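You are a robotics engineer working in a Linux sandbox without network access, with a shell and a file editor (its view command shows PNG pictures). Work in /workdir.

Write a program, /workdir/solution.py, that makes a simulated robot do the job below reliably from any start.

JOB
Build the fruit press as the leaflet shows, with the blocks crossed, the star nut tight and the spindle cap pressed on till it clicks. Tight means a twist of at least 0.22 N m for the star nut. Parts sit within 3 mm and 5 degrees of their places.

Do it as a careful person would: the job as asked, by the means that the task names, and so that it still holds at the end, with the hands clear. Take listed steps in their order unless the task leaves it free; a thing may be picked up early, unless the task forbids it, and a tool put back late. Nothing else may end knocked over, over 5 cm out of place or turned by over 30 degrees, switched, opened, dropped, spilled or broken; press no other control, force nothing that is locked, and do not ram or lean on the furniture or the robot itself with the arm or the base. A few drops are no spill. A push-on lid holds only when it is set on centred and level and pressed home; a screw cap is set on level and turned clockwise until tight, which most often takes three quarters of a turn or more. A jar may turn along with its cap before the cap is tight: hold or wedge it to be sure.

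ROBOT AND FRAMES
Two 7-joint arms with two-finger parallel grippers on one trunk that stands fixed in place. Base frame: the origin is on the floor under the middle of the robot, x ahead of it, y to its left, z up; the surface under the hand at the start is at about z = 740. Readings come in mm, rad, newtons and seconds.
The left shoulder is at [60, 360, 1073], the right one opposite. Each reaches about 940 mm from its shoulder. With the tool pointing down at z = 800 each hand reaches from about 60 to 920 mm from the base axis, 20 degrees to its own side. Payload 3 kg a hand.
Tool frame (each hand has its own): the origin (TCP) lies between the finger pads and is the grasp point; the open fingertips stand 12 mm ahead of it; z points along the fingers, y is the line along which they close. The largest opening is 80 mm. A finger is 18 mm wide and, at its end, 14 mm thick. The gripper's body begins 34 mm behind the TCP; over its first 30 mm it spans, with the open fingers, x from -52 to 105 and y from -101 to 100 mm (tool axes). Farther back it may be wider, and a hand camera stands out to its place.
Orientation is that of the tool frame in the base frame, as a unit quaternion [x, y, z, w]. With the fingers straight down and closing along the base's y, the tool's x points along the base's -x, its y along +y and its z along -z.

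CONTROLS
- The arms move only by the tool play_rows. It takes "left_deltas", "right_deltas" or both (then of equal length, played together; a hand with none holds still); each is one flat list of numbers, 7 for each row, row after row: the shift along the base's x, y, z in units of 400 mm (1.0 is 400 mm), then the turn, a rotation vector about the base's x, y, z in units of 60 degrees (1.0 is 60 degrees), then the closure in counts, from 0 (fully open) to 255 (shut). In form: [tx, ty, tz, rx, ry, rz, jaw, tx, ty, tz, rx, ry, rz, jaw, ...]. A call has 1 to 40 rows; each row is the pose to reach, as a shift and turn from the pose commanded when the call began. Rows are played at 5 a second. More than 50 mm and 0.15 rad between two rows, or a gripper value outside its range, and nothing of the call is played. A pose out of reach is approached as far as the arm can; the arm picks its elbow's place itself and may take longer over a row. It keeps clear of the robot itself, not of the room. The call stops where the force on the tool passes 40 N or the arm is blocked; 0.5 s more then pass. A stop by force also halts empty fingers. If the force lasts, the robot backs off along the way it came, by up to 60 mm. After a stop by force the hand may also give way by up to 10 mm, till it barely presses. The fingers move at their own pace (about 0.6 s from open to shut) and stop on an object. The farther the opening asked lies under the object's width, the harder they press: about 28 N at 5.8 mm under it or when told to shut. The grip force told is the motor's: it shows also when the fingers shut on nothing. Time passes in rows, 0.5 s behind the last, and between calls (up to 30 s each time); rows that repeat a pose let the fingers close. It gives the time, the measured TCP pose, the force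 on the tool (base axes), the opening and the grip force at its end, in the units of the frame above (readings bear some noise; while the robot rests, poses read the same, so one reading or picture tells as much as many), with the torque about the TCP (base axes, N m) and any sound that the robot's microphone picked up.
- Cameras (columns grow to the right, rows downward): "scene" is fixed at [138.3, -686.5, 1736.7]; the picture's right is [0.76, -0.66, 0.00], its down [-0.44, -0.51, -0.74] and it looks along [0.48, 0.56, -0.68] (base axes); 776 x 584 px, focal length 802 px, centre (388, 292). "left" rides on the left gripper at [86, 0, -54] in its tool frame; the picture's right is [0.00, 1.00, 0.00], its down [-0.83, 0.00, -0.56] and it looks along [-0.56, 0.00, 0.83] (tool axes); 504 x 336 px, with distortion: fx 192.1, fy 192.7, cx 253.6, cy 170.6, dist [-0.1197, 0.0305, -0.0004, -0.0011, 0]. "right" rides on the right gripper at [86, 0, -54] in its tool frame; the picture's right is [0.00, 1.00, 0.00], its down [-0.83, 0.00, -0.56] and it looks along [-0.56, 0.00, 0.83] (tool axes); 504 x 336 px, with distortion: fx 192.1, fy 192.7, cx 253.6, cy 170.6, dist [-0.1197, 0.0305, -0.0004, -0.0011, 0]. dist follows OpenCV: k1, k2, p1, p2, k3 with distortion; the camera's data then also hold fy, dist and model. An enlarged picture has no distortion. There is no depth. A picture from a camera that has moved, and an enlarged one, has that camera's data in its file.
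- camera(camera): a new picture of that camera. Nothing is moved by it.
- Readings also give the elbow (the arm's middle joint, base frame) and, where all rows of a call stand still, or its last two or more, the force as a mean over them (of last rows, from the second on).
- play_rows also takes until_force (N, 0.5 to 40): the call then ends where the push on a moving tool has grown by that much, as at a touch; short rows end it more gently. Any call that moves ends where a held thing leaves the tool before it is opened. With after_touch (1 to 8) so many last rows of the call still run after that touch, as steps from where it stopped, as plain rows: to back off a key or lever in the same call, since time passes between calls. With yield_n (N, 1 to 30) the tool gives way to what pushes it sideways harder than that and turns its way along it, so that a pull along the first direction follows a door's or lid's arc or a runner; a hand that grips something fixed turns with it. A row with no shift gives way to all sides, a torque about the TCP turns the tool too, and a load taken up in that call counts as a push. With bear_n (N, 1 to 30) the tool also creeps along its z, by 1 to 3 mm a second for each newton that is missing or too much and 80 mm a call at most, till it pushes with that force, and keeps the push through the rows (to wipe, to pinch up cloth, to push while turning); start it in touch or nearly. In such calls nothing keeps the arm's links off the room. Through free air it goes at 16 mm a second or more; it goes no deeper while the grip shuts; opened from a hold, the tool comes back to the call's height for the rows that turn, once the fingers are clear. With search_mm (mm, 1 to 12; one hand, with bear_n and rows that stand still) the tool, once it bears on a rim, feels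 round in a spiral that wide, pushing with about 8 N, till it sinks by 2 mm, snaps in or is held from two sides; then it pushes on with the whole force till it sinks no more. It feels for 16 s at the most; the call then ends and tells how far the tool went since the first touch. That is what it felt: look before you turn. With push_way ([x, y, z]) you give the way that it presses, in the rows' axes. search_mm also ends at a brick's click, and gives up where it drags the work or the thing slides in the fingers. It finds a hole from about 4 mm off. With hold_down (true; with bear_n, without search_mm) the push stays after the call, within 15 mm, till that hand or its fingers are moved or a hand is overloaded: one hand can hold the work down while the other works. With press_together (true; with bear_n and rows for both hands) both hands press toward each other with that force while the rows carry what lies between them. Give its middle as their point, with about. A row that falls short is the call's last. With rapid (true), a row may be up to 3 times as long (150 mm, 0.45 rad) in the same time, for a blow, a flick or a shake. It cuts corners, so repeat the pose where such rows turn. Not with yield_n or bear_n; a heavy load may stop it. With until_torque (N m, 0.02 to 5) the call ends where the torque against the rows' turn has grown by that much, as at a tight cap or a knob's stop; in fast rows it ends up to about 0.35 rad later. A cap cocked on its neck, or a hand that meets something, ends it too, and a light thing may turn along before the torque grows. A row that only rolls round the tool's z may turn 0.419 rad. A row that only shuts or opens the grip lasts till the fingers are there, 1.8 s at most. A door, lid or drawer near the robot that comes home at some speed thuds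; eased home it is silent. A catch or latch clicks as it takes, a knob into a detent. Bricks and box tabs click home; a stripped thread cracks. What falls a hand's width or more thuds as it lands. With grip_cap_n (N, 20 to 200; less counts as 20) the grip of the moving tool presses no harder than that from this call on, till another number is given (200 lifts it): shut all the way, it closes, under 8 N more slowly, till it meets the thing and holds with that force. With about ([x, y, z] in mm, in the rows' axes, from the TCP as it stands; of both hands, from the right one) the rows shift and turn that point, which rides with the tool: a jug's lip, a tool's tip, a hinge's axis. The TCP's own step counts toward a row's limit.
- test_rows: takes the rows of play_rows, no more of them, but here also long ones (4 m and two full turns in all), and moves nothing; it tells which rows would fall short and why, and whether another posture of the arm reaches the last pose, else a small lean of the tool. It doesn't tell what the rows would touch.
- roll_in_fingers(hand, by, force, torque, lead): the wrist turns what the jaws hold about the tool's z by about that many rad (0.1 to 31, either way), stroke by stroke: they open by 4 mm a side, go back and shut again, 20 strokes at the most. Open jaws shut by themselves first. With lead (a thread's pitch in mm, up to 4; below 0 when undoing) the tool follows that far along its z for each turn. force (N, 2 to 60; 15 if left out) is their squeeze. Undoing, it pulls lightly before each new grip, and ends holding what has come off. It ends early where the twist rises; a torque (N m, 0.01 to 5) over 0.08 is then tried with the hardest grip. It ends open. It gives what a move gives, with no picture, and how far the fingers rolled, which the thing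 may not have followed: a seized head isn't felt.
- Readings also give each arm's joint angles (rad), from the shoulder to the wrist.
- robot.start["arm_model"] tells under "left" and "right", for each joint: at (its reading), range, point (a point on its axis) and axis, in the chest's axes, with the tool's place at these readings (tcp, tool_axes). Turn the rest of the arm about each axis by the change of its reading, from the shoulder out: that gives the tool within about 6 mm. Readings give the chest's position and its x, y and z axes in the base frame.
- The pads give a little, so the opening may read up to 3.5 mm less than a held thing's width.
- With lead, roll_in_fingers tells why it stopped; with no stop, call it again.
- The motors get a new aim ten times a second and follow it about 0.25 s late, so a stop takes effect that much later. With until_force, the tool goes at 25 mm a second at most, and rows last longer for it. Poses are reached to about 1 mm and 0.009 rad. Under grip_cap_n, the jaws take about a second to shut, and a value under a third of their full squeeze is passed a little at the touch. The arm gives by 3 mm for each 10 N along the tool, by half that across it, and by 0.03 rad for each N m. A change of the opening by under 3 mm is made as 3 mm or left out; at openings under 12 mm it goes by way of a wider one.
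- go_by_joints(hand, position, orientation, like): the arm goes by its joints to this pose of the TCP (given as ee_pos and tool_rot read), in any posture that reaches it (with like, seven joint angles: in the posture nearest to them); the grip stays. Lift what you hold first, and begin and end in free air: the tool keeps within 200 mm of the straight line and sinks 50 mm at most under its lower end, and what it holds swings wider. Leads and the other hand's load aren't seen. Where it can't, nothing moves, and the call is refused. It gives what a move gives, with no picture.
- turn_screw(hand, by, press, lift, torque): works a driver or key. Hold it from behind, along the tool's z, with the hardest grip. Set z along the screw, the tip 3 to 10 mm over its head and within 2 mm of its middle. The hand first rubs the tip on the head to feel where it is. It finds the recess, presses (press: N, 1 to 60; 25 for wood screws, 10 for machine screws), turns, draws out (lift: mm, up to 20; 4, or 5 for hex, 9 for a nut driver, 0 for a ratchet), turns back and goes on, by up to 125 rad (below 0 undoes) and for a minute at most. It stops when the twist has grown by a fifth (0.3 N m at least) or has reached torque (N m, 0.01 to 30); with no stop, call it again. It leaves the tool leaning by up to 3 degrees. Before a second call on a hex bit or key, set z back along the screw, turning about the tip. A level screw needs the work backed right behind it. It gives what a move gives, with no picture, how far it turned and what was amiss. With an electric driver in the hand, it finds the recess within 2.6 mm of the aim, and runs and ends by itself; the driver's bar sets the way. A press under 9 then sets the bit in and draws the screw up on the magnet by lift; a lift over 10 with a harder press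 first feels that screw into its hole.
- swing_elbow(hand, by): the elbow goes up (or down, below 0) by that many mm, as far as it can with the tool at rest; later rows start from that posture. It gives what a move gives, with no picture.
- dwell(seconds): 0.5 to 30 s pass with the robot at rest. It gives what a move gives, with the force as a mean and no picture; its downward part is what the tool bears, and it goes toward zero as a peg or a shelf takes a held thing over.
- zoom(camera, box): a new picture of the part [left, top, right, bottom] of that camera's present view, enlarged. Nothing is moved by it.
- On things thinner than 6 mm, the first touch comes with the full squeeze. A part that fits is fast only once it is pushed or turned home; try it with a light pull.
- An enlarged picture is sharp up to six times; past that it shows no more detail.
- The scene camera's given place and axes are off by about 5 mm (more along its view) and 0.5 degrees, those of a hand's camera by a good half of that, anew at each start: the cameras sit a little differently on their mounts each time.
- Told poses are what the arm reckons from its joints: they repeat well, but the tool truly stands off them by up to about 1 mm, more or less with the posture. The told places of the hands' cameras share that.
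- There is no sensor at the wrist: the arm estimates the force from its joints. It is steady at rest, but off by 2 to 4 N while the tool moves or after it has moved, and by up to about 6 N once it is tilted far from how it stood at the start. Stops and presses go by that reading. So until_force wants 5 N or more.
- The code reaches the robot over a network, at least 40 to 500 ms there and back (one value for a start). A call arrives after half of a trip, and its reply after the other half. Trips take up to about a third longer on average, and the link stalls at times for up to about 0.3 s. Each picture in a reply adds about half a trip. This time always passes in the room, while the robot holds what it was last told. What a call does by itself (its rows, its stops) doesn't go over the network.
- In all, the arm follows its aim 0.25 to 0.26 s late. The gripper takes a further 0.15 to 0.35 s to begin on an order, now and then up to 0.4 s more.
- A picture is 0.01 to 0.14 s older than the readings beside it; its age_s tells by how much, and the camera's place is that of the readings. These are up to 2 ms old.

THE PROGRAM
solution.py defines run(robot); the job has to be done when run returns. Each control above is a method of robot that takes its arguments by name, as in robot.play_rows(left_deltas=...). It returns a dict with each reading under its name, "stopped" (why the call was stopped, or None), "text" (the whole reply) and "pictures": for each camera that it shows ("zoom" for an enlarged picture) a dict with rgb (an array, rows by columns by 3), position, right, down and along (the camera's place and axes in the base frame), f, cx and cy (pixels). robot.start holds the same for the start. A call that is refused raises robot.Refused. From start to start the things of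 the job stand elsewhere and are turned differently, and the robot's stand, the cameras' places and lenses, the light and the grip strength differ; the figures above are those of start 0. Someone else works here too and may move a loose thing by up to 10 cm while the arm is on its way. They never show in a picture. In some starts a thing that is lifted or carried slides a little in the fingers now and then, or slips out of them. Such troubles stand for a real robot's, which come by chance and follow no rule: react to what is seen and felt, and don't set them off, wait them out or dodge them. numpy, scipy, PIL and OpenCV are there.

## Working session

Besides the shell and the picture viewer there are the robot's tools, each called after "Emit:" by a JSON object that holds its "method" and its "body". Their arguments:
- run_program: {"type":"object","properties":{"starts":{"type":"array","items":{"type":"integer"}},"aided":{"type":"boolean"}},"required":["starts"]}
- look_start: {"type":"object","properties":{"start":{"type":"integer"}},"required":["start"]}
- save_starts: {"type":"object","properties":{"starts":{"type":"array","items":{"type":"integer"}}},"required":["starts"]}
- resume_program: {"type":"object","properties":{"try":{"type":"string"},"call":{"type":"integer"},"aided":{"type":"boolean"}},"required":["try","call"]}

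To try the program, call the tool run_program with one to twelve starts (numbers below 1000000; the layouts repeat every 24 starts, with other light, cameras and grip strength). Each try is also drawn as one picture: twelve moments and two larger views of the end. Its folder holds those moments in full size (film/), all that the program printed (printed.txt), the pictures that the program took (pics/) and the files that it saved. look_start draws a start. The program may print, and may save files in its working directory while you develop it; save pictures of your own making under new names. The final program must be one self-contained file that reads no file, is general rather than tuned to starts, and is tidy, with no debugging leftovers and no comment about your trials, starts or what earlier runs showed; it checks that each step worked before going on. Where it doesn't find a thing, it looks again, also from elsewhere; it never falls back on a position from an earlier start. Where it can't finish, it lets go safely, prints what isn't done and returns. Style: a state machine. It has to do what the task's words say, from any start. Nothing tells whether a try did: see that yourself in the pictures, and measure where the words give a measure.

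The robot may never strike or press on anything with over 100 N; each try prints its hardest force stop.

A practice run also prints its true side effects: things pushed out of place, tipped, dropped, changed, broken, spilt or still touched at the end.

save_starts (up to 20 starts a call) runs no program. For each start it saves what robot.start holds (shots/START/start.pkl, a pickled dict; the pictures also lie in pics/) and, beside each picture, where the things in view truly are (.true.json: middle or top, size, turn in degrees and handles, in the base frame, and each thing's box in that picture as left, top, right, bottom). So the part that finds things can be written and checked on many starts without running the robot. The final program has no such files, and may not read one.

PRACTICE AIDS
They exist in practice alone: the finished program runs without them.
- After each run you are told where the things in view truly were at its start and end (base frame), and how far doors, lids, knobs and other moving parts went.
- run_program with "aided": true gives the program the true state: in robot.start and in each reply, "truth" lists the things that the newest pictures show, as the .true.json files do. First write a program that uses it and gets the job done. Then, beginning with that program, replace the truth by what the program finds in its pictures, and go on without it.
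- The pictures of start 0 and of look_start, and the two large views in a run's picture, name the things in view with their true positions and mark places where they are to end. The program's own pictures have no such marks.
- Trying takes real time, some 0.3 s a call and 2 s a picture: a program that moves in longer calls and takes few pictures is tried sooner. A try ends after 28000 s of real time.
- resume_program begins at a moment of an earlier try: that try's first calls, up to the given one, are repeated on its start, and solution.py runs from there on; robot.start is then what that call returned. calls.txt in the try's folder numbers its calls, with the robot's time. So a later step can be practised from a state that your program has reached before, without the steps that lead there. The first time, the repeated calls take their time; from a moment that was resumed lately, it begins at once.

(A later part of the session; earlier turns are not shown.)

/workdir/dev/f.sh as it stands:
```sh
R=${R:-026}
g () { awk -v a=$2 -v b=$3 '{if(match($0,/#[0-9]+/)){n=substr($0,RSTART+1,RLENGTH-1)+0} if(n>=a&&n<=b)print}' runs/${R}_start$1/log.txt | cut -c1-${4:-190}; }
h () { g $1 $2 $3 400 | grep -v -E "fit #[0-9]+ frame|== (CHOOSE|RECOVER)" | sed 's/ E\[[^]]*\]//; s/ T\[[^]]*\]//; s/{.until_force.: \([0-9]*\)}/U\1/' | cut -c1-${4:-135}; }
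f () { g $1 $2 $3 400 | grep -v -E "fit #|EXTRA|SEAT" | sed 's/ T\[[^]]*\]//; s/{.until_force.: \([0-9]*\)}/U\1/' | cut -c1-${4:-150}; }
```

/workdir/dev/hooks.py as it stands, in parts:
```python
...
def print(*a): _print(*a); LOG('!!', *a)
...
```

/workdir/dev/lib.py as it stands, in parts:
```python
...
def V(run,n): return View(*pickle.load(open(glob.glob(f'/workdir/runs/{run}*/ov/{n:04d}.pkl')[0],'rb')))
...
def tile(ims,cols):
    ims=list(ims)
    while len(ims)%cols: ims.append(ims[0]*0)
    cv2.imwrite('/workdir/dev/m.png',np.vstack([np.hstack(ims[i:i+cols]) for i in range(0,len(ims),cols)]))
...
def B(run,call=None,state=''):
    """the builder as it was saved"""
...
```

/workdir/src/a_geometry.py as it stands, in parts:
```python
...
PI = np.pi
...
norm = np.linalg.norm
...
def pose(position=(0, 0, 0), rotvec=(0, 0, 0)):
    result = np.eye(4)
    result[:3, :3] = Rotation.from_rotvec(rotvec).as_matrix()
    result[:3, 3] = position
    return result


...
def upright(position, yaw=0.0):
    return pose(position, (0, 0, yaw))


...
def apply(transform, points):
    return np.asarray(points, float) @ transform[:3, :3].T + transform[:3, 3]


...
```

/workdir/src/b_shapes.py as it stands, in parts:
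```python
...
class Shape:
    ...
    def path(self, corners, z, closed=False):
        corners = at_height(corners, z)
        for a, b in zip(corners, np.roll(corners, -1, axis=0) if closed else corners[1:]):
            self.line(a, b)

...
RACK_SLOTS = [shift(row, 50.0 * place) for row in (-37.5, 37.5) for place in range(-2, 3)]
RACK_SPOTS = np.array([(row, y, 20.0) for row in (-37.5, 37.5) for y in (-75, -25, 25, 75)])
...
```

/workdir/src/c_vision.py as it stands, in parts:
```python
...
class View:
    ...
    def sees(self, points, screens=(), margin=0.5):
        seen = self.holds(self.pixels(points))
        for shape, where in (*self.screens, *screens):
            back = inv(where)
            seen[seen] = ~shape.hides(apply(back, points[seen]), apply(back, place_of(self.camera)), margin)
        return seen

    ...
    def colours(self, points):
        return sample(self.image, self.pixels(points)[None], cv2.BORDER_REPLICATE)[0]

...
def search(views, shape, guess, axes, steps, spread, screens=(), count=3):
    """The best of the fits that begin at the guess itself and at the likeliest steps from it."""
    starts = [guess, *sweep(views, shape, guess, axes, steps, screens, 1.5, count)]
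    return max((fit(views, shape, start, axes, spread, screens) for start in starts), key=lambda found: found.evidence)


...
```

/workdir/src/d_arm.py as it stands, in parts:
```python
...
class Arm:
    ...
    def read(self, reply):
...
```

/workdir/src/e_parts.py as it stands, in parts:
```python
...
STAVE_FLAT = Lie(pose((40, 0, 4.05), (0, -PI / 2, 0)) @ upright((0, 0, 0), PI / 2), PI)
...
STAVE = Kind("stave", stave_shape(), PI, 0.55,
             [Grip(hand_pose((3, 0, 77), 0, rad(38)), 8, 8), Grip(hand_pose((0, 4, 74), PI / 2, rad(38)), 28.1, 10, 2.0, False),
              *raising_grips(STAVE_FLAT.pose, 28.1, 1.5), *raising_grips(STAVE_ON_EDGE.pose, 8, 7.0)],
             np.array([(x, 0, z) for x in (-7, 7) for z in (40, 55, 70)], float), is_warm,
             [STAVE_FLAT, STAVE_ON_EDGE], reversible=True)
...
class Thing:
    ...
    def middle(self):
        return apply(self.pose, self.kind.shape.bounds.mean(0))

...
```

View /workdir/dev/m.png

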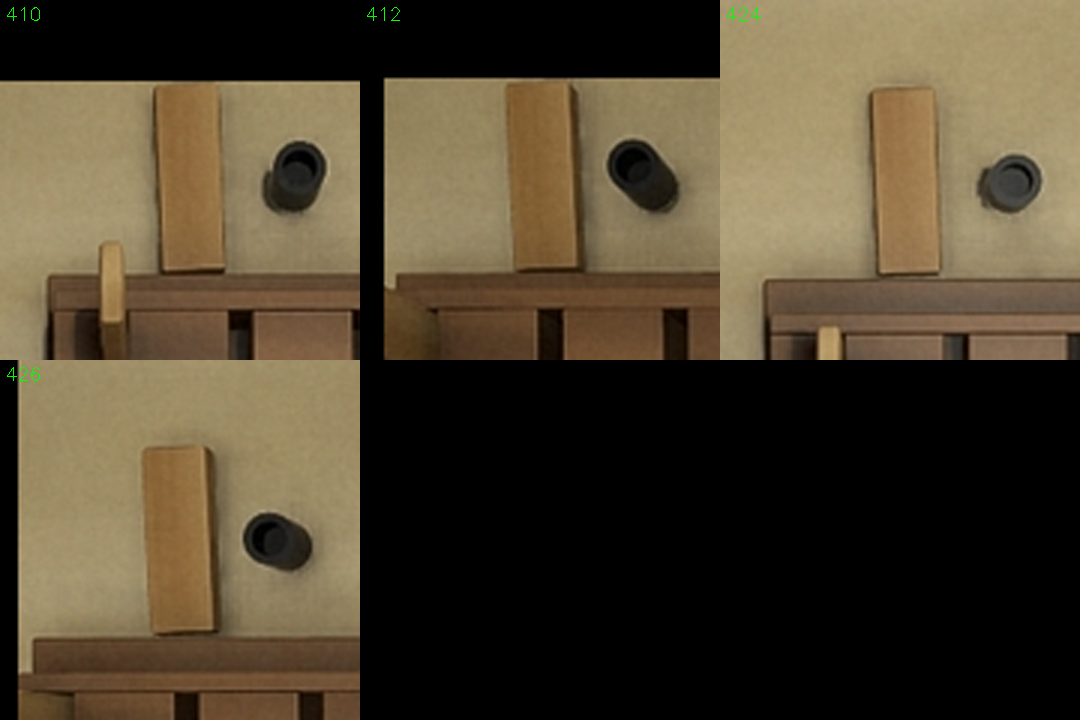

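```bash
cd /workdir/dev; export OMP_NUM_THREADS=1 OPENBLAS_NUM_THREADS=1; grep -n "RACK_SPOTS\|RACK_SLOTS" ../src/*.py | head; grep -n "def rack_shape" -A22 ../src/b_shapes.py; cat r1.py; cat > q3.py <<'EOF'
from lib import *
run,n='038_start68',408
b=B(run+'/',n,'survey');bench=b.bench
ns=[k for k in sorted(int(os.path.basename(g)[:4]) for g in glob.glob(f'/workdir/runs/{run}/ov/*.pkl')) if k>n][:12]
views=[V(run,k) for k in ns]
rack=apply(bench.rack.pose,RACK_SPOTS);top=np.array([(x,y,748.) for x in (885,900,915) for y in (402,408,414)])
for v in views:
    print(v.picture['n'],v.sees(top).all(),v.sees(rack).mean(),np.median(v.colours(top),0),np.median(v.colours(rack[v.sees(rack)]),0) if v.sees(rack).any() else '')
EOF
python q3.py
```

```text
../src/b_shapes.py:219:RACK_SLOTS = [shift(row, 50.0 * place) for row in (-37.5, 37.5) for place in range(-2, 3)]
../src/b_shapes.py:220:RACK_SPOTS = np.array([(row, y, 20.0) for row in (-37.5, 37.5) for y in (-75, -25, 25, 75)])
../src/b_shapes.py:234:    for slot in RACK_SLOTS if loaded else ():
../src/f_bench.py:115:        top, rack = (top + top.mean(0)) / 2, apply(self.rack.pose, RACK_SPOTS)
../src/f_bench.py:149:            self.loose += [Thing(STAVE, self.rack.pose @ slot) for slot in RACK_SLOTS]
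../src/f_bench.py:164:            things += [thing for slot in RACK_SLOTS for thing in [Thing(kind, self.rack.pose @ slot)]
223:def rack_shape(loaded=False):
224-    """The board and its two bars; the origin is under the middle of the ten staves."""
225-    shape = Shape(gap=8.0)
226-    board = rectangle(-204, 79, -129, 129)
227-    shape.path(board, 0, closed=True)
228-    shape.pieces.append((board, -10, 0))
229-    for row in (-37.5, 37.5):
230-        bar = rectangle(row - 23, row + 23, -126, 126)
231-        shape.path(bar, 20, closed=True)
232-        shape.fill(bar, 0, 20)
233-    shape.gap = 4.0
234-    for slot in RACK_SLOTS if loaded else ():
235-        shape.prism(rectangle(-14, 14, -4, 4) + place_of(slot)[:2], 20, 80)
236-    return shape
237-
238-
239-def surroundings_shape():
240-    """The room kept for the wall beside the rack and for the leaflet, which leans back beyond the parts; in the rack's axes."""
241-    shape = Shape()
242-    shape.pieces.append((rectangle(-300, 340, 375, 700), -10, 300))
243-    for back in range(0, 130, 10):
244-        shape.pieces.append((rectangle(200 + back, 340, -500, -70), -10, 10 + 2 * back))
245-    return shape
# regression of the first look in PICK: perturbed guesses
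exec(open('/workdir/dev/lib.py').read())
import re
exec(sys.argv[3] if len(sys.argv)>3 else '')
rng=np.random.default_rng(0);res={}
for d in sorted(glob.glob('/workdir/runs/%s*'%sys.argv[1])):
    n=os.path.basename(d);L=open(d+'/log.txt').read().split('\n== ')
    for k,(a,nx) in enumerate(zip(L,L[1:])):
        if not(a.startswith('PICK') and nx.startswith('INSERT')): continue
        call=int(re.search(r'#(\d+)',a)[1]);fits=re.findall(r'fit #(\d+) \S+ \S+ \(([^|]*)\|',a)
        b=B(n+'/',call,'pick');th=b.job.thing
        if sys.argv[2]!='all' and th.kind is not STAVE: continue
        if th.kind is STAVE and k%int(os.environ.get('EVERY',2)): continue
        v=V(n,int(fits[0][0]));true=np.array(fits[-1][1].split(),float)
        on=th.kind is STAVE;t0=time.time()
        for e in ((2,6,0),(-3,-6,0)):
            err=true+e-place_of(th.pose)
            for t in [b.bench.rack,*b.bench.loose]: t.pose=shift(*err)@t.pose
            keep=th.pose
            try: b.sight(v,th,15,0 if on else 10);miss=norm((place_of(th.pose)-true)[:2])
            except Trouble: miss=99
            th.pose=keep
            r=res.setdefault(th.kind.name,[0,0,0]);r[0]+=1;r[1]+=miss>3
            if miss>3: print(n,fits[0][0],th.kind.name,e,round(miss,1))
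        r[2]+=time.time()-t0
print(res)
410 True 1.0 [141.65 105.31  59.97] [114.3   87.79  64.61]
412 True 1.0 [130.41  96.16  51.67] [100.53  71.66  46.61]
417 False 0.0 [182.5  160.49 118.92] 
419 False 0.0 [174.56 151.8  107.27] 
424 True 1.0 [156.14 120.46  77.1 ] [123.22  99.01  77.9 ]
426 True 1.0 [141.7  105.89  59.12] [97.46 70.47 46.14]
429 False 1.0 [102.53  74.15  48.06] [103.66  77.5   52.7 ]
431 False 1.0 [94.55 65.84 41.02] [96.68 69.93 44.64]
436 False 0.0 [170.87 151.25 111.66] 
438 False 0.0 [167.52 144.87 102.15] 
441 False 0.0 [113.28  78.27  49.71] 
443 False 0.0 [163.67 142.8  102.79] 
```

```bash
cd /workdir; R=038; . dev/f.sh; for s in 60 61 62 63 64 65 66 67 68 69 70 71; do echo "-- $s"; grep -A3 -E "^== SLIDE" runs/038_start$s/log.txt | grep -v "EXTRA" | grep -E "rows [0-9]{2}|rows 4[0-9]|passed" | sed 's/ E\[[^]]*\]//' | cut -c1-200; grep -E "== PICK.* frame " runs/038_start$s/log.txt | cut -c1-160; done; for r in 029 033; do grep -l "slide: " runs/${r}*/log.txt; done
```

```text
-- 60
  #74 t232 r rows 40  -> [611.7, -52.1, 852.3] F[6.8, -0.1, -16.1] T[0.01, 0.25, 0.03] w13.2 g33 Q[ 0.4  0.9  0.4  1.4 -0.9  1.6 -0.6]  
  #75 t239 r rows 29  -> [563.7, -55.5, 854.6] F[-0.4, -5.4, 7.7] T[0.03, 0.01, 0.07] w13.2 g33 Q[ 0.3  0.8  0.5  1.6 -0.9  1.5 -0.5]  
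== PICK #61 t181 cpu89 frame right grip 2 (737.6 -45.6 740.3|-0.0 -0.0 -105.7) -> (617.6 -52.6 740.3|-0.0 -0.0 -105.7) cost 0.5
-- 61
  #78 t204 l rows 40  -> [616.4, 31.3, 853.3] F[6.3, 2.0, -10.0] T[-0.1, -0.18, 0.22] w13.1 g31 Q[ 0.9  0.8 -0.2  1.5 -0.6  1.2 -0.9]  
  #79 t209 l rows 23  -> [579.1, 31.7, 854.7] F[1.8, 7.4, 10.6] T[-0.26, -0.03, 0.21] w13.1 g32 Q[ 1.   0.7 -0.3  1.7 -0.6  1.2 -0.8]  
== PICK #68 t180 cpu82 frame left grip 2 (741.6 13.1 741.9|-0.0 -0.0 -89.3) -> (631.6 13.1 741.9|-0.0 -0.0 -89.3) cost 1.5
-- 62
  #90 t220 l rows 40  -> [634.2, -54.0, 852.4] F[9.7, 1.9, -10.5] T[-0.3, -0.02, 0.07] w13.3 g25 Q[-0.1  0.8  0.7  1.8  0.6  0.4  1.4]  
  #91 t225 l rows 25  -> [595.0, -61.5, 854.6] F[1.9, 6.4, 10.0] T[0.18, 0.26, 0.43] w13.3 g25 Q[-0.1  0.8  0.8  1.9  0.6  0.3  1.4]  
== PICK #74 t184 cpu82 frame left grip 2 (757.1 -49.5 739.8|-0.0 -0.0 -111.9) -> (647.1 -70.5 739.8|-0.0 -0.0 -111.9) cost 1.9
-- 63
  #78 t201 l rows 40  -> [668.8, 76.5, 848.5] F[-1.0, -2.3, -2.3] T[0.3, 0.49, -0.11] w13.3 g43 Q[ 0.7  1.1 -0.2  1.  -0.3  1.6 -0.8] row 10 (left hand): the force on the tool passed its limit  
  #92 t232 l rows 40  -> [605.4, 48.7, 851.1] F[4.9, 3.8, -16.4] T[-0.19, 0.14, 0.28] w13.3 g44 Q[ 0.8  0.9 -0.2  1.3 -0.3  1.6 -0.6]  
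  #93 t236 l rows 15  -> [586.5, 39.9, 851.6] F[-1.3, 8.6, 2.7] T[-0.41, 0.13, 0.0] w13.3 g43 Q[ 0.8  0.9 -0.2  1.3 -0.3  1.6 -0.6]  
== PICK #68 t180 cpu80 frame left grip 2 (730.3 90.0 740.0|0.0 0.0 -97.6) -> (640.3 48.0 740.0|0.0 0.0 -97.6) cost 1.6
== PICK #82 t207 cpu85 frame left grip 2 (724.3 88.7 740.5|0.0 0.0 -97.2) -> (640.3 48.0 740.5|0.0 0.0 -97.2) cost 1.6
-- 64
  #73 t202 r rows 40  -> [616.9, -94.6, 852.9] F[4.2, -1.0, -10.2] T[0.34, -0.13, -0.16] w13.2 g25 Q[ 0.3  0.7  0.4  1.8 -1.1  1.3 -0.7]  
  #74 t207 r rows 23  -> [582.6, -106.0, 855.0] F[-2.4, -5.1, 11.5] T[0.13, 0.03, 0.1] w13.2 g25 Q[ 0.3  0.6  0.4  1.9 -1.1  1.2 -0.7]  
== PICK #61 t160 cpu84 frame right grip 2 (733.7 -48.5 739.8|-0.0 -0.0 -83.0) -> (633.7 -83.5 739.8|-0.0 -0.0 -83.0) cost 1.1
-- 65
  #74 t207 l rows 40  -> [633.3, 107.1, 852.7] F[9.0, 2.4, -7.1] T[0.28, 0.16, 0.15] w13.2 g21 Q[ 0.4  0.7  0.3  1.7 -1.   1.3 -0.7]  
  #75 t214 l rows 34  -> [577.1, 100.4, 855.3] F[7.1, 4.8, 16.6] T[0.11, 0.22, 0.19] w13.2 g21 Q[ 0.3  0.6  0.4  1.8 -1.   1.3 -0.6]  
== PICK #62 t160 cpu83 frame left grip 2 (757.7 98.3 739.6|-0.0 0.0 -87.8) -> (627.7 84.3 739.6|-0.0 0.0 -87.8) cost 2.0
-- 66
  #74 t217 r rows 40  -> [639.9, 67.3, 850.8] F[4.7, 1.1, -12.7] T[0.27, -0.1, 0.12] w13.1 g33 Q[0.1 0.9 0.5 1.6 0.6 0.7 1.2]  
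  #75 t225 r rows 37  -> [579.5, 47.6, 853.6] F[-0.9, -1.8, 9.4] T[0.06, 0.25, 0.0] w13.1 g33 Q[-0.   0.7  0.6  1.9  0.7  0.6  1.2]  
== PICK #61 t167 cpu76 frame right grip 2 (760.0 109.7 739.2|-0.0 -0.0 -90.4) -> (630.0 67.7 739.2|-0.0 -0.0 -90.4) cost 1.1
-- 67
  #167 t406 l rows 40  -> [655.8, 31.8, 850.8] F[3.7, 3.6, -17.3] T[-0.35, -0.36, 0.32] w13.2 g38 Q[0.2 0.7 0.3 1.8 1.1 0.6 1.1]  
  #168 t414 l rows 37  -> [595.1, 11.6, 853.2] F[-1.9, 6.6, 4.6] T[0.04, 0.23, 0.26] w13.2 g38 Q[0.2 0.6 0.4 2.  1.2 0.5 1. ]  
== PICK #151 t362 cpu116 frame left grip 2 (779.0 51.8 740.0|-0.0 -0.0 -105.5) -> (649.0 9.8 740.0|-0.0 -0.0 -105.5) cost 2.0
-- 68
  #82 t218 r rows 40  -> [689.8, 33.7, 848.0] F[-1.8, -3.0, 0.5] T[-0.13, 0.35, 0.22] w13.3 g43 Q[0.1 0.9 0.4 1.4 0.6 0.8 1.3] row 8 (right hand): the force on the tool passed its limit  
  #95 t244 r rows 40  -> [655.8, 24.8, 849.5] F[0.1, -4.8, 0.8] T[-0.01, 0.27, 0.22] w13.3 g44 Q[0.1 0.8 0.4 1.6 0.7 0.8 1.2] row 23 (right hand): the force on the tool passed its limit 
  #111 t283 r rows 40  -> [586.5, 13.0, 852.6] F[1.8, -1.2, -20.1] T[0.03, 0.42, -0.15] w13.3 g43 Q[ 0.6  0.9  0.3  1.4 -0.9  1.5 -0.7]  
  #112 t286 r rows 10  -> [574.5, 10.0, 850.3] F[-7.3, -7.7, -2.4] T[0.18, -0.13, -0.07] w13.3 g43 Q[ 0.5  0.8  0.3  1.5 -0.9  1.5 -0.6]  
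== PICK #68 t190 cpu85 frame right grip 2 (748.4 53.2 740.8|-0.0 -0.0 -92.5) -> (628.4 25.2 740.8|-0.0 -0.0 -92.5) cost 1.2
== PICK #86 t225 cpu90 frame right grip 2 (742.3 50.7 739.9|-0.0 -0.0 -92.6) -> (628.4 25.2 739.9|-0.0 -0.0 -92.6) cost 1.2
== PICK #99 t251 cpu95 frame right grip 2 (708.2 41.7 739.9|-0.0 -0.0 -93.1) -> (628.4 25.2 739.9|-0.0 -0.0 -93.1) cost 0.6
-- 69
  #90 t249 l rows 40  -> [634.7, 71.9, 852.5] F[9.7, -2.1, -8.4] T[0.35, 0.53, 0.24] w13.2 g24 Q[ 0.5  0.8  0.1  1.6 -0.9  1.3 -0.8]  
  #91 t257 l rows 34  -> [576.8, 78.6, 855.6] F[2.5, 2.2, 14.7] T[0.11, 0.51, 0.38] w13.2 g23 Q[ 0.6  0.6  0.2  1.8 -0.8  1.3 -0.7]  
== PICK #80 t221 cpu99 frame left grip 2 (758.7 49.6 740.3|-0.0 0.0 -88.6) -> (628.7 63.6 740.3|-0.0 0.0 -88.6) cost 1.1
-- 70
  #80 t210 l rows 40  -> [622.8, 75.7, 852.0] F[5.3, 4.3, -7.9] T[-0.51, -0.41, 0.03] w13.2 g29 Q[ 0.9  0.8 -0.3  1.6 -0.5  1.3 -0.8]  
  #81 t216 l rows 25  -> [581.9, 68.1, 854.1] F[-2.4, 9.1, 13.7] T[-0.62, -0.28, 0.01] w13.2 g29 Q[ 0.9  0.7 -0.3  1.7 -0.5  1.3 -0.7]  
== PICK #69 t185 cpu86 frame left grip 2 (746.9 79.6 739.9|0.0 -0.0 -80.3) -> (636.9 58.6 739.9|0.0 -0.0 -80.3) cost 1.5
-- 71
  #76 t232 l rows 40  -> [675.9, 7.3, 849.1] F[-4.0, 1.9, -3.5] T[0.14, -0.21, 0.02] w13.1 g34 Q[0.  0.8 0.5 1.8 0.9 0.5 1.2] row 17 (left hand): the force on the tool passed its limit  
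  #89 t269 l rows 40  -> [607.7, -9.0, 851.6] F[3.5, 1.1, -12.3] T[-0.01, -0.35, 0.06] w13.1 g34 Q[-0.   0.7  0.6  2.   1.1  0.3  1.1]  
  #90 t273 l rows 15  -> [586.4, -15.4, 852.5] F[-2.5, 1.9, 5.2] T[0.47, 0.02, 0.37] w13.1 g34 Q[-0.   0.7  0.7  2.   1.1  0.3  1.1]  
== PICK #62 t183 cpu85 frame left grip 2 (751.7 16.9 739.8|-0.0 0.0 -101.4) -> (641.7 -11.1 739.8|-0.0 0.0 -101.4) cost 1.4
== PICK #80 t242 cpu91 frame left grip 2 (731.9 12.5 740.2|-0.0 0.0 -101.4) -> (641.7 -11.1 740.2|-0.0 0.0 -101.4) cost 1.4
runs/029_start44/log.txt
```

```bash
cd /workdir/dev; cat > q4.py <<'EOF'
from lib import *
import re
ims=[]
for d in sorted(glob.glob('/workdir/runs/%s_*'%sys.argv[1]),key=lambda d:int(d.split('start')[1])):
    L=open(d+'/log.txt').read()
    if '== INSPECT' not in L: continue
    n=int(re.search(r'== INSPECT #(\d+)',L)[1]);k=min(k for k in (int(os.path.basename(g)[:4]) for g in glob.glob(d+'/ov/*.pkl')) if k>n)
    im=cv2.resize(np.ascontiguousarray(V(os.path.basename(d),k).picture['rgb'][...,::-1]),(504,336));im=np.ascontiguousarray(im[:,70:434])
    cv2.putText(im,d.split('start')[1],(5,22),0,.8,(0,255,0),2);ims.append(im)
    t=re.findall(r'== TIGHTEN.*?(?=\n== )',L,re.S)[-1];T=re.findall(r'T\[([^]]*)\]',t)
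    print(d[-7:],'strokes',L.count('== TIGHTEN'),'twist %.2f'%(float(T[-2].split(',')[2])-float(T[-1].split(',')[2])),'snap' in L,[re.sub(r' \([^)]*\)$','',s)[8:] for s in re.findall(r'   SEAT (?:spindle cap|star nut|washer).*',L) if 'washer' in s][-1:],re.findall(r'SEAT spindle cap \S+ \(([^|]*)',L)[-1])
tile(ims,4)
EOF
python q4.py 038 | cut -c1-170; grep -A1 "^== SLIDE" ../runs/029_start44/log.txt | cut -c1-200
```

```text
start60 strokes 9 twist 0.52 True ['washer 0.9893617021276596 (0.0 -0.0 147.1|0.0 -0.0 -20.0)'] -0.0 0.0 177.3
start62 strokes 10 twist 0.47 True ['washer 0.9157894736842105 (0.0 0.0 147.4|-0.0 -0.0 -20.0)'] 0.0 -0.0 177.6
start63 strokes 9 twist 0.71 True ['washer 0.96875 (-0.0 -0.0 146.2|0.0 -0.0 -30.0)'] 0.0 -0.0 177.7
start64 strokes 10 twist 0.72 True ['washer 0.9893617021276596 (0.0 -0.0 147.1|0.0 0.0 -50.0)'] -0.0 0.0 177.4
start65 strokes 9 twist 0.49 True ['washer 0.9787234042553191 (-0.0 -0.0 147.2|0.0 -0.0 -30.0)'] -0.0 -0.0 177.6
start66 strokes 9 twist 0.48 True ['washer 0.9680851063829787 (0.0 -0.0 147.3|0.0 -0.0 -40.0)'] 0.0 -0.0 177.2
start67 strokes 9 twist 0.63 True ['washer 0.9787234042553191 (-0.0 -0.0 147.2|-0.0 0.0 -20.0)'] 0.0 -0.0 177.1
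start69 strokes 10 twist 0.48 True ['washer 0.925531914893617 (0.0 0.0 146.9|0.0 -0.0 -40.0)'] -0.0 -0.0 177.5
start70 strokes 9 twist 0.60 True ['washer 0.9361702127659575 (0.0 0.0 147.4|-0.0 -0.0 -50.0)'] 0.0 -0.0 177.5
start71 strokes 9 twist 0.47 True ['washer 0.9361702127659575 (-0.0 -0.0 147.2|0.0 0.0 -30.0)'] 0.0 0.0 177.2
== SLIDE #82 t189 cpu66
  #83 t193 r rows 40  -> [678.1, 30.6, 849.4] F[1.1, 0.5, 0.4] T[0.12, -0.16, 0.21] w13.3 g33 E[ 308 -204 1217] row 15 (right hand): the force on the tool passed its limit 
--
== SLIDE #98 t220 cpu72
  #99 t229 r rows 40  -> [608.2, 21.0, 851.9] F[3.9, -0.4, -15.9] T[-0.11, -0.26, -0.08] w13.3 g33 E[ 229 -111 1199]  
```

View /workdir/dev/m.png

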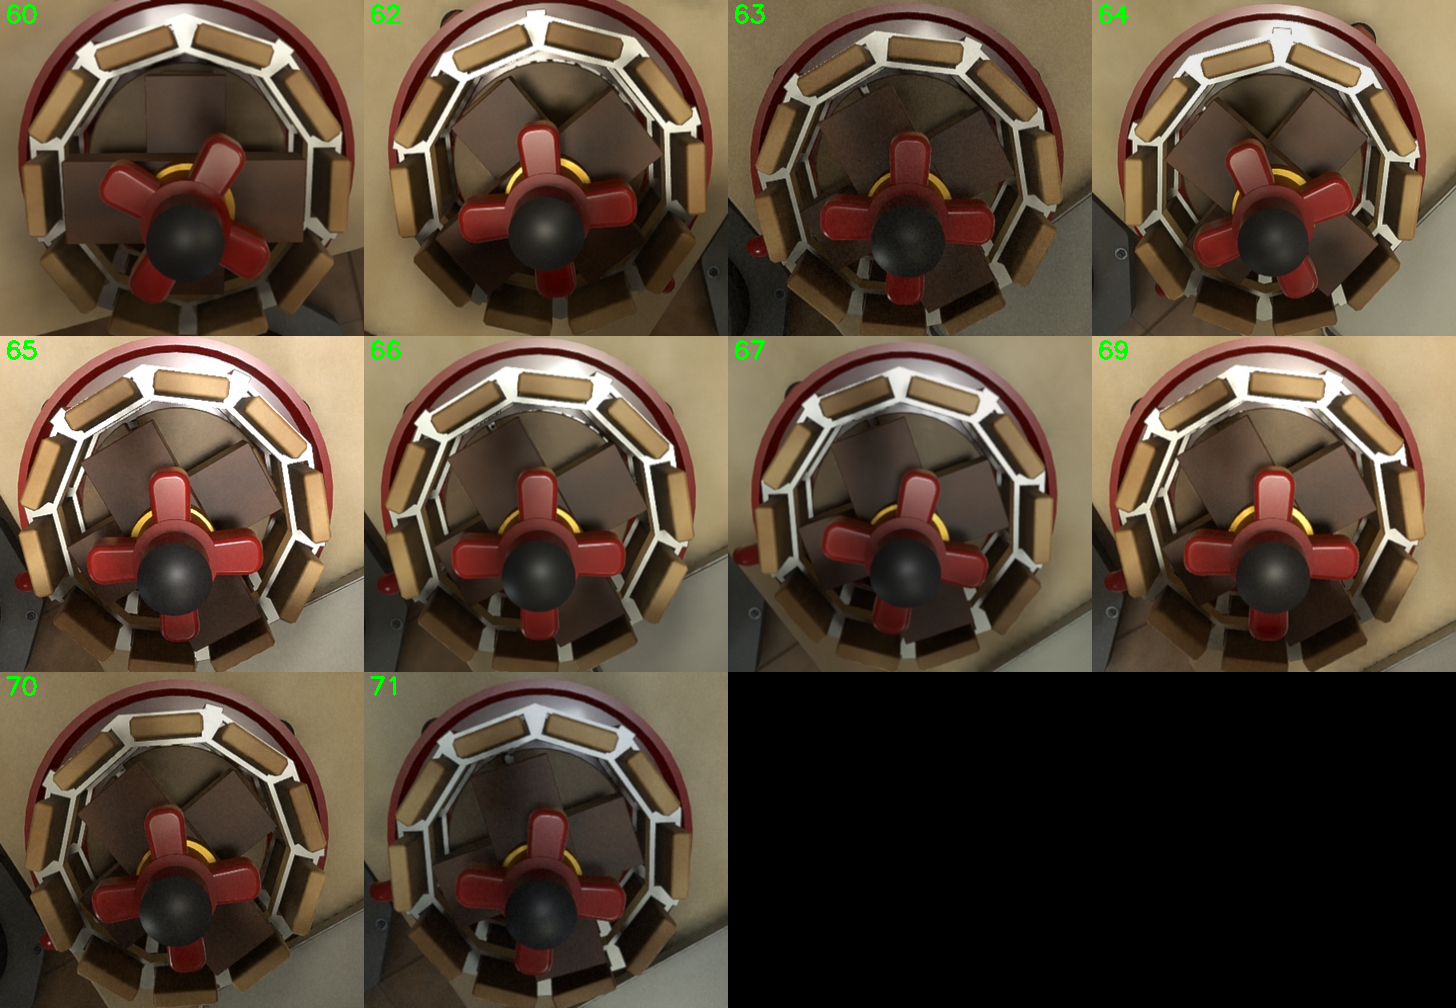

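```bash
cd /workdir; R=038; . dev/f.sh; for a in "60 687 704" "62 560 578" "65 640 656" "66 545 562" "60 917 934" "70 695 710"; do echo "-- $a"; g $a 400 | grep -E "fit #[0-9]+ (star|spindle)|^!!|== PICK|examined" | awk '/fit/{k=$2; if(k!=p&&p!="")print last; last=$0; p=k; next}{if(last!="")print last; last="";p=""; print}' | cut -c1-150 | head -9; done
```

```text
-- 60 687 704
== PICK #687 t1548 cpu302 star nut left grip 5 (537.2 185.3 742.0|-0.0 -0.0 123.0) -> (640.0 220.0 750.0|-0.0 -0.0 -150.0) cost 0.9
    fit #691 star 0.47/237 (534.6 186.9 734.1|-0.0 -0.0 117.8)
!! pick: the star nut doesn't show where it was
    fit #694 star 0.35/247 (537.2 186.0 742.0|-0.0 -0.0 122.4)
    fit #697 star 0.43/248 (538.0 185.4 742.0|-0.0 -0.0 117.4)
    fit #700 star 0.54/247 (538.3 185.0 742.0|-0.0 0.0 120.4)
    fit #694 star 0.78/731 (541.3 185.7 743.5|-12.8 -7.4 119.9)
   examined (541.2 185.7 743.4|-12.6 -7.2 120.2)
== PICK #700 t1587 cpu354 star nut left grip 10 (541.2 185.7 743.4|6.2 -10.9 -59.0) -> (620.0 220.0 750.0|-0.0 -0.0 -120.0) cost 1.9
-- 62 560 578
== PICK #560 t997 cpu181 star nut left grip 2 (569.5 110.3 742.0|-0.0 -0.0 4.5) -> (0.0 0.0 167.0|-0.0 -0.0 -0.0) cost 0.8
    fit #565 star 0.45/227 (572.7 112.2 744.0|0.0 -0.0 5.8)
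!! pick: the star nut doesn't show where it was
    fit #571 star 0.32/249 (567.4 112.6 742.0|0.0 -0.0 13.4)
    fit #574 star 0.37/248 (568.3 110.6 742.0|0.0 -0.0 -1.7)
    fit #577 star 0.41/242 (569.7 111.1 742.0|-0.0 -0.0 1.4)
    fit #571 star 0.80/775 (575.0 112.9 747.6|3.4 -20.5 6.3)
   examined (574.9 112.9 747.6|3.2 -20.4 6.4)
== PICK #577 t1036 cpu226 star nut left grip 2 (574.9 112.9 747.6|30.8 4.8 -170.8) -> (0.0 0.0 167.0|-0.0 -0.0 -0.0) cost 0.1
-- 65 640 656
== PICK #640 t1285 cpu321 star nut left grip 3 (676.2 239.5 742.0|0.0 -0.0 88.3) -> (-0.0 0.0 167.0|-0.0 -0.0 -0.0) cost 0.5
    fit #646 star 0.58/238 (676.4 239.5 744.1|0.0 -0.0 86.9)
    fit #648 star 0.48/227 (676.5 239.5 744.1|0.0 -0.0 86.3)
!! pick: the star nut doesn't show where it was
    fit #656 star 0.75/725 (676.2 242.3 743.3|9.7 -8.7 86.4)
   examined (676.2 242.3 743.3|9.5 -8.8 86.4)
-- 66 545 562
== PICK #545 t1114 cpu161 star nut left grip 3 (887.9 506.0 742.0|0.0 -0.0 167.2) -> (0.0 -0.0 167.0|0.0 -0.0 -0.0) cost 2.3
    fit #550 star 0.56/251 (887.6 504.5 744.5|0.0 0.0 167.3)
    fit #552 star 0.40/233 (887.3 504.2 743.9|0.0 -0.0 167.3)
!! pick: the star nut doesn't show where it was
    fit #555 star 0.64/262 (888.6 504.6 744.5|0.0 -0.0 167.9)
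    fit #558 star 0.47/246 (886.7 505.8 744.5|0.0 0.0 171.8)
    fit #561 star 0.49/238 (885.0 503.9 744.5|0.0 0.0 166.7)
    fit #555 star 0.82/761 (884.7 505.0 741.7|15.3 -1.9 166.8)
   examined (884.7 505.0 741.7|15.3 -2.0 166.9)
-- 60 917 934
== PICK #917 t2157 cpu419 spindle cap left grip 3 (851.6 165.3 742.0|0.0 0.0 -180.0) -> (-0.0 0.0 178.0|0.0 0.0 -30.0) cost 1.2
    fit #922 spindle 0.64/89 (852.5 165.8 744.7|-0.0 0.0 -180.0)
    fit #924 spindle 0.35/89 (852.2 165.8 745.8|-0.0 0.0 -180.0)
!! pick: the spindle cap doesn't show where it was
    fit #927 spindle 0.55/91 (853.6 165.8 744.7|-0.0 0.0 -180.0)
    fit #930 spindle 0.36/91 (848.2 168.5 744.7|-0.0 -0.0 180.0)
    fit #933 spindle 0.56/91 (849.2 165.1 744.7|-0.0 0.0 -180.0)
    fit #927 spindle 0.71/275 (845.4 165.5 746.7|49.1 3.8 162.9)
   examined (845.4 165.5 746.7|50.4 2.3 165.7)
-- 70 695 710
== PICK #695 t1310 cpu183 spindle cap left grip 3 (579.3 480.3 742.0|-0.0 0.0 -70.0) -> (0.0 0.0 178.0|-0.0 -0.0 -40.0) cost 0.4
    fit #699 spindle 0.69/88 (579.1 482.6 743.1|-0.0 0.0 -70.0)
    fit #701 spindle 0.44/89 (578.9 482.4 744.8|-0.0 -0.0 -70.0)
!! pick: the spindle cap doesn't show where it was
    fit #705 spindle 0.34/91 (581.7 482.1 742.9|-0.0 -0.0 -70.0)
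    fit #708 spindle 0.50/92 (579.0 477.9 742.9|-0.0 0.0 -70.0)
    fit #705 spindle 0.90/275 (582.3 476.4 746.3|-16.0 -35.9 -74.5)
   examined (582.3 476.4 746.2|-13.4 -37.7 -83.3)
```

```bash
cd /workdir/dev; export OMP_NUM_THREADS=1 OPENBLAS_NUM_THREADS=1; cat > q5.py <<'EOF'
from lib import *
import re
def ratios(bench,thing,views):
    points = apply(thing.pose, thing.kind.skin)
    top = points[points[:, 2] > points[:, 2].max() - 0.5]
    top, rack = (top + top.mean(0)) / 2, apply(bench.rack.pose, RACK_SPOTS)
    r=[]
    for view in views:
        if view.sees(top).all() and view.sees(rack).mean() > 0.3:
            a,c=view.colours(top),view.colours(rack[view.sees(rack)])
            r.append([np.median(a@w)/(np.median(c@w)+1) for w in ([0,1,0],[1,0,-1],[.5,.5,-1],[0,1,-1])])
    return np.median(r,0) if r else None
real,slot,bar,flat=[],[],[],[]
for f in sorted(glob.glob('/workdir/runs/03[38]_*/st/*_survey.pkl')+glob.glob('/workdir/runs/029_*/st/*_survey.pkl')):
    run=f.split('/')[3];n=int(os.path.basename(f)[:4])
    if n==0: continue
    nxt=min([k for k in (int(os.path.basename(g)[:4]) for g in glob.glob(f'/workdir/runs/{run}/st/*_choose.pkl')) if k>n],default=None)
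    if not nxt: continue
    try: b=B(run+'/',nxt,'choose')
    except Exception as e: continue
    if b.bench.rack.pose is None: continue
    views=[V(run,k) for k in sorted(int(os.path.basename(g)[:4]) for g in glob.glob(f'/workdir/runs/{run}/ov/*.pkl')) if n<k<=nxt][:8]
    st=[t for t in b.bench.loose if t.kind is STAVE]
    for s in RACK_SLOTS:
        t=Thing(STAVE,b.bench.rack.pose@s);r=ratios(b.bench,t,views)
        if r is None: continue
        if any(norm(o.middle-t.middle)<10 and not o.doubtful for o in st): real.append(r)
        elif not st: slot.append(r)
    if not st:
        for s in RACK_SLOTS:
            r=ratios(b.bench,Thing(STAVE,b.bench.rack.pose@s@upright((0,0,20),PI/2)@STAVE_FLAT.pose),views)
            if r is not None: bar.append(r)
    for t in st:
        if abs(t.pose[2,2])<.5 and (r:=ratios(b.bench,t,views)) is not None: print(run,n,t.middle.round(),r)
for nm,a in (('real',real),('slot',slot),('bar',bar)): print(nm,len(a));print(np.percentile(a,[0,1,5,50,95,99,100],axis=0).T)
EOF
python q5.py
```

```text
029_start38 213 [764.  90. 756.] [1.77 1.71 1.81 2.02]
029_start38 262 [764.  90. 756.] [1.84 1.63 1.77 2.09]
033_start52 309 [807. 392. 774.] [1.47 1.75 1.82 1.98]
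033_start57 388 [892. 149. 746.] [1.46 1.6  1.71 1.97]
033_start57 467 [892. 149. 746.] [1.49 1.62 1.74 2.01]
033_start57 611 [891. 149. 746.] [1.42 1.63 1.75 2.02]
033_start57 716 [899. 149. 746.] [1.46 1.65 1.77 2.02]
033_start57 765 [709. 108. 764.] [1.63 0.9  1.   1.23]
033_start57 814 [580. 145. 764.] [1.38 0.85 0.88 0.99]
033_start59 414 [596. 251. 764.] [1.46 1.43 1.48 1.6 ]
038_start60 349 [607. 154. 764.] [1.41 1.38 1.44 1.55]
038_start64 235 [903. 135. 756.] [1.74 1.22 1.34 1.57]
038_start64 440 [903. 135. 756.] [1.55 1.03 1.15 1.41]
038_start68 231 [776. 224. 784.] [1.88 1.69 1.85 2.21]
038_start68 408 [776. 224. 784.] [1.63 1.51 1.65 1.93]
038_start68 590 [ 694. -146.  764.] [0.65 0.62 0.59 0.53]
038_start68 590 [550. 168. 756.] [1.65 1.32 1.46 1.76]
038_start68 662 [ 698. -149.  752.] [0.71 0.7  0.68 0.63]
038_start68 662 [552. 168. 756.] [1.63 1.29 1.42 1.68]
038_start68 723 [552. 169. 756.] [1.53 1.27 1.41 1.69]
038_start68 784 [ 698. -149.  752.] [0.72 0.7  0.68 0.64]
038_start68 784 [552. 168. 756.] [1.7  1.25 1.38 1.64]
real 677
[[1.29 1.34 1.45 1.71 2.09 2.22 2.35]
 [1.33 1.4  1.53 1.74 1.93 2.02 2.17]
 [1.3  1.48 1.6  1.84 2.05 2.17 2.36]
 [1.3  1.62 1.72 2.06 2.37 2.51 2.8 ]]
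slot 560
[[0.37 0.51 0.64 0.98 1.48 1.63 1.79]
 [0.36 0.47 0.63 0.94 1.03 1.06 1.12]
 [0.36 0.47 0.63 0.98 1.11 1.15 1.22]
 [0.36 0.47 0.62 1.   1.3  1.41 1.53]]
bar 560
[[0.68 0.78 0.81 0.94 1.04 1.11 1.21]
 [0.73 0.87 0.9  0.94 1.01 1.03 1.06]
 [0.72 0.86 0.89 0.94 1.   1.02 1.05]
 [0.71 0.84 0.87 0.92 0.99 1.02 1.04]]
```

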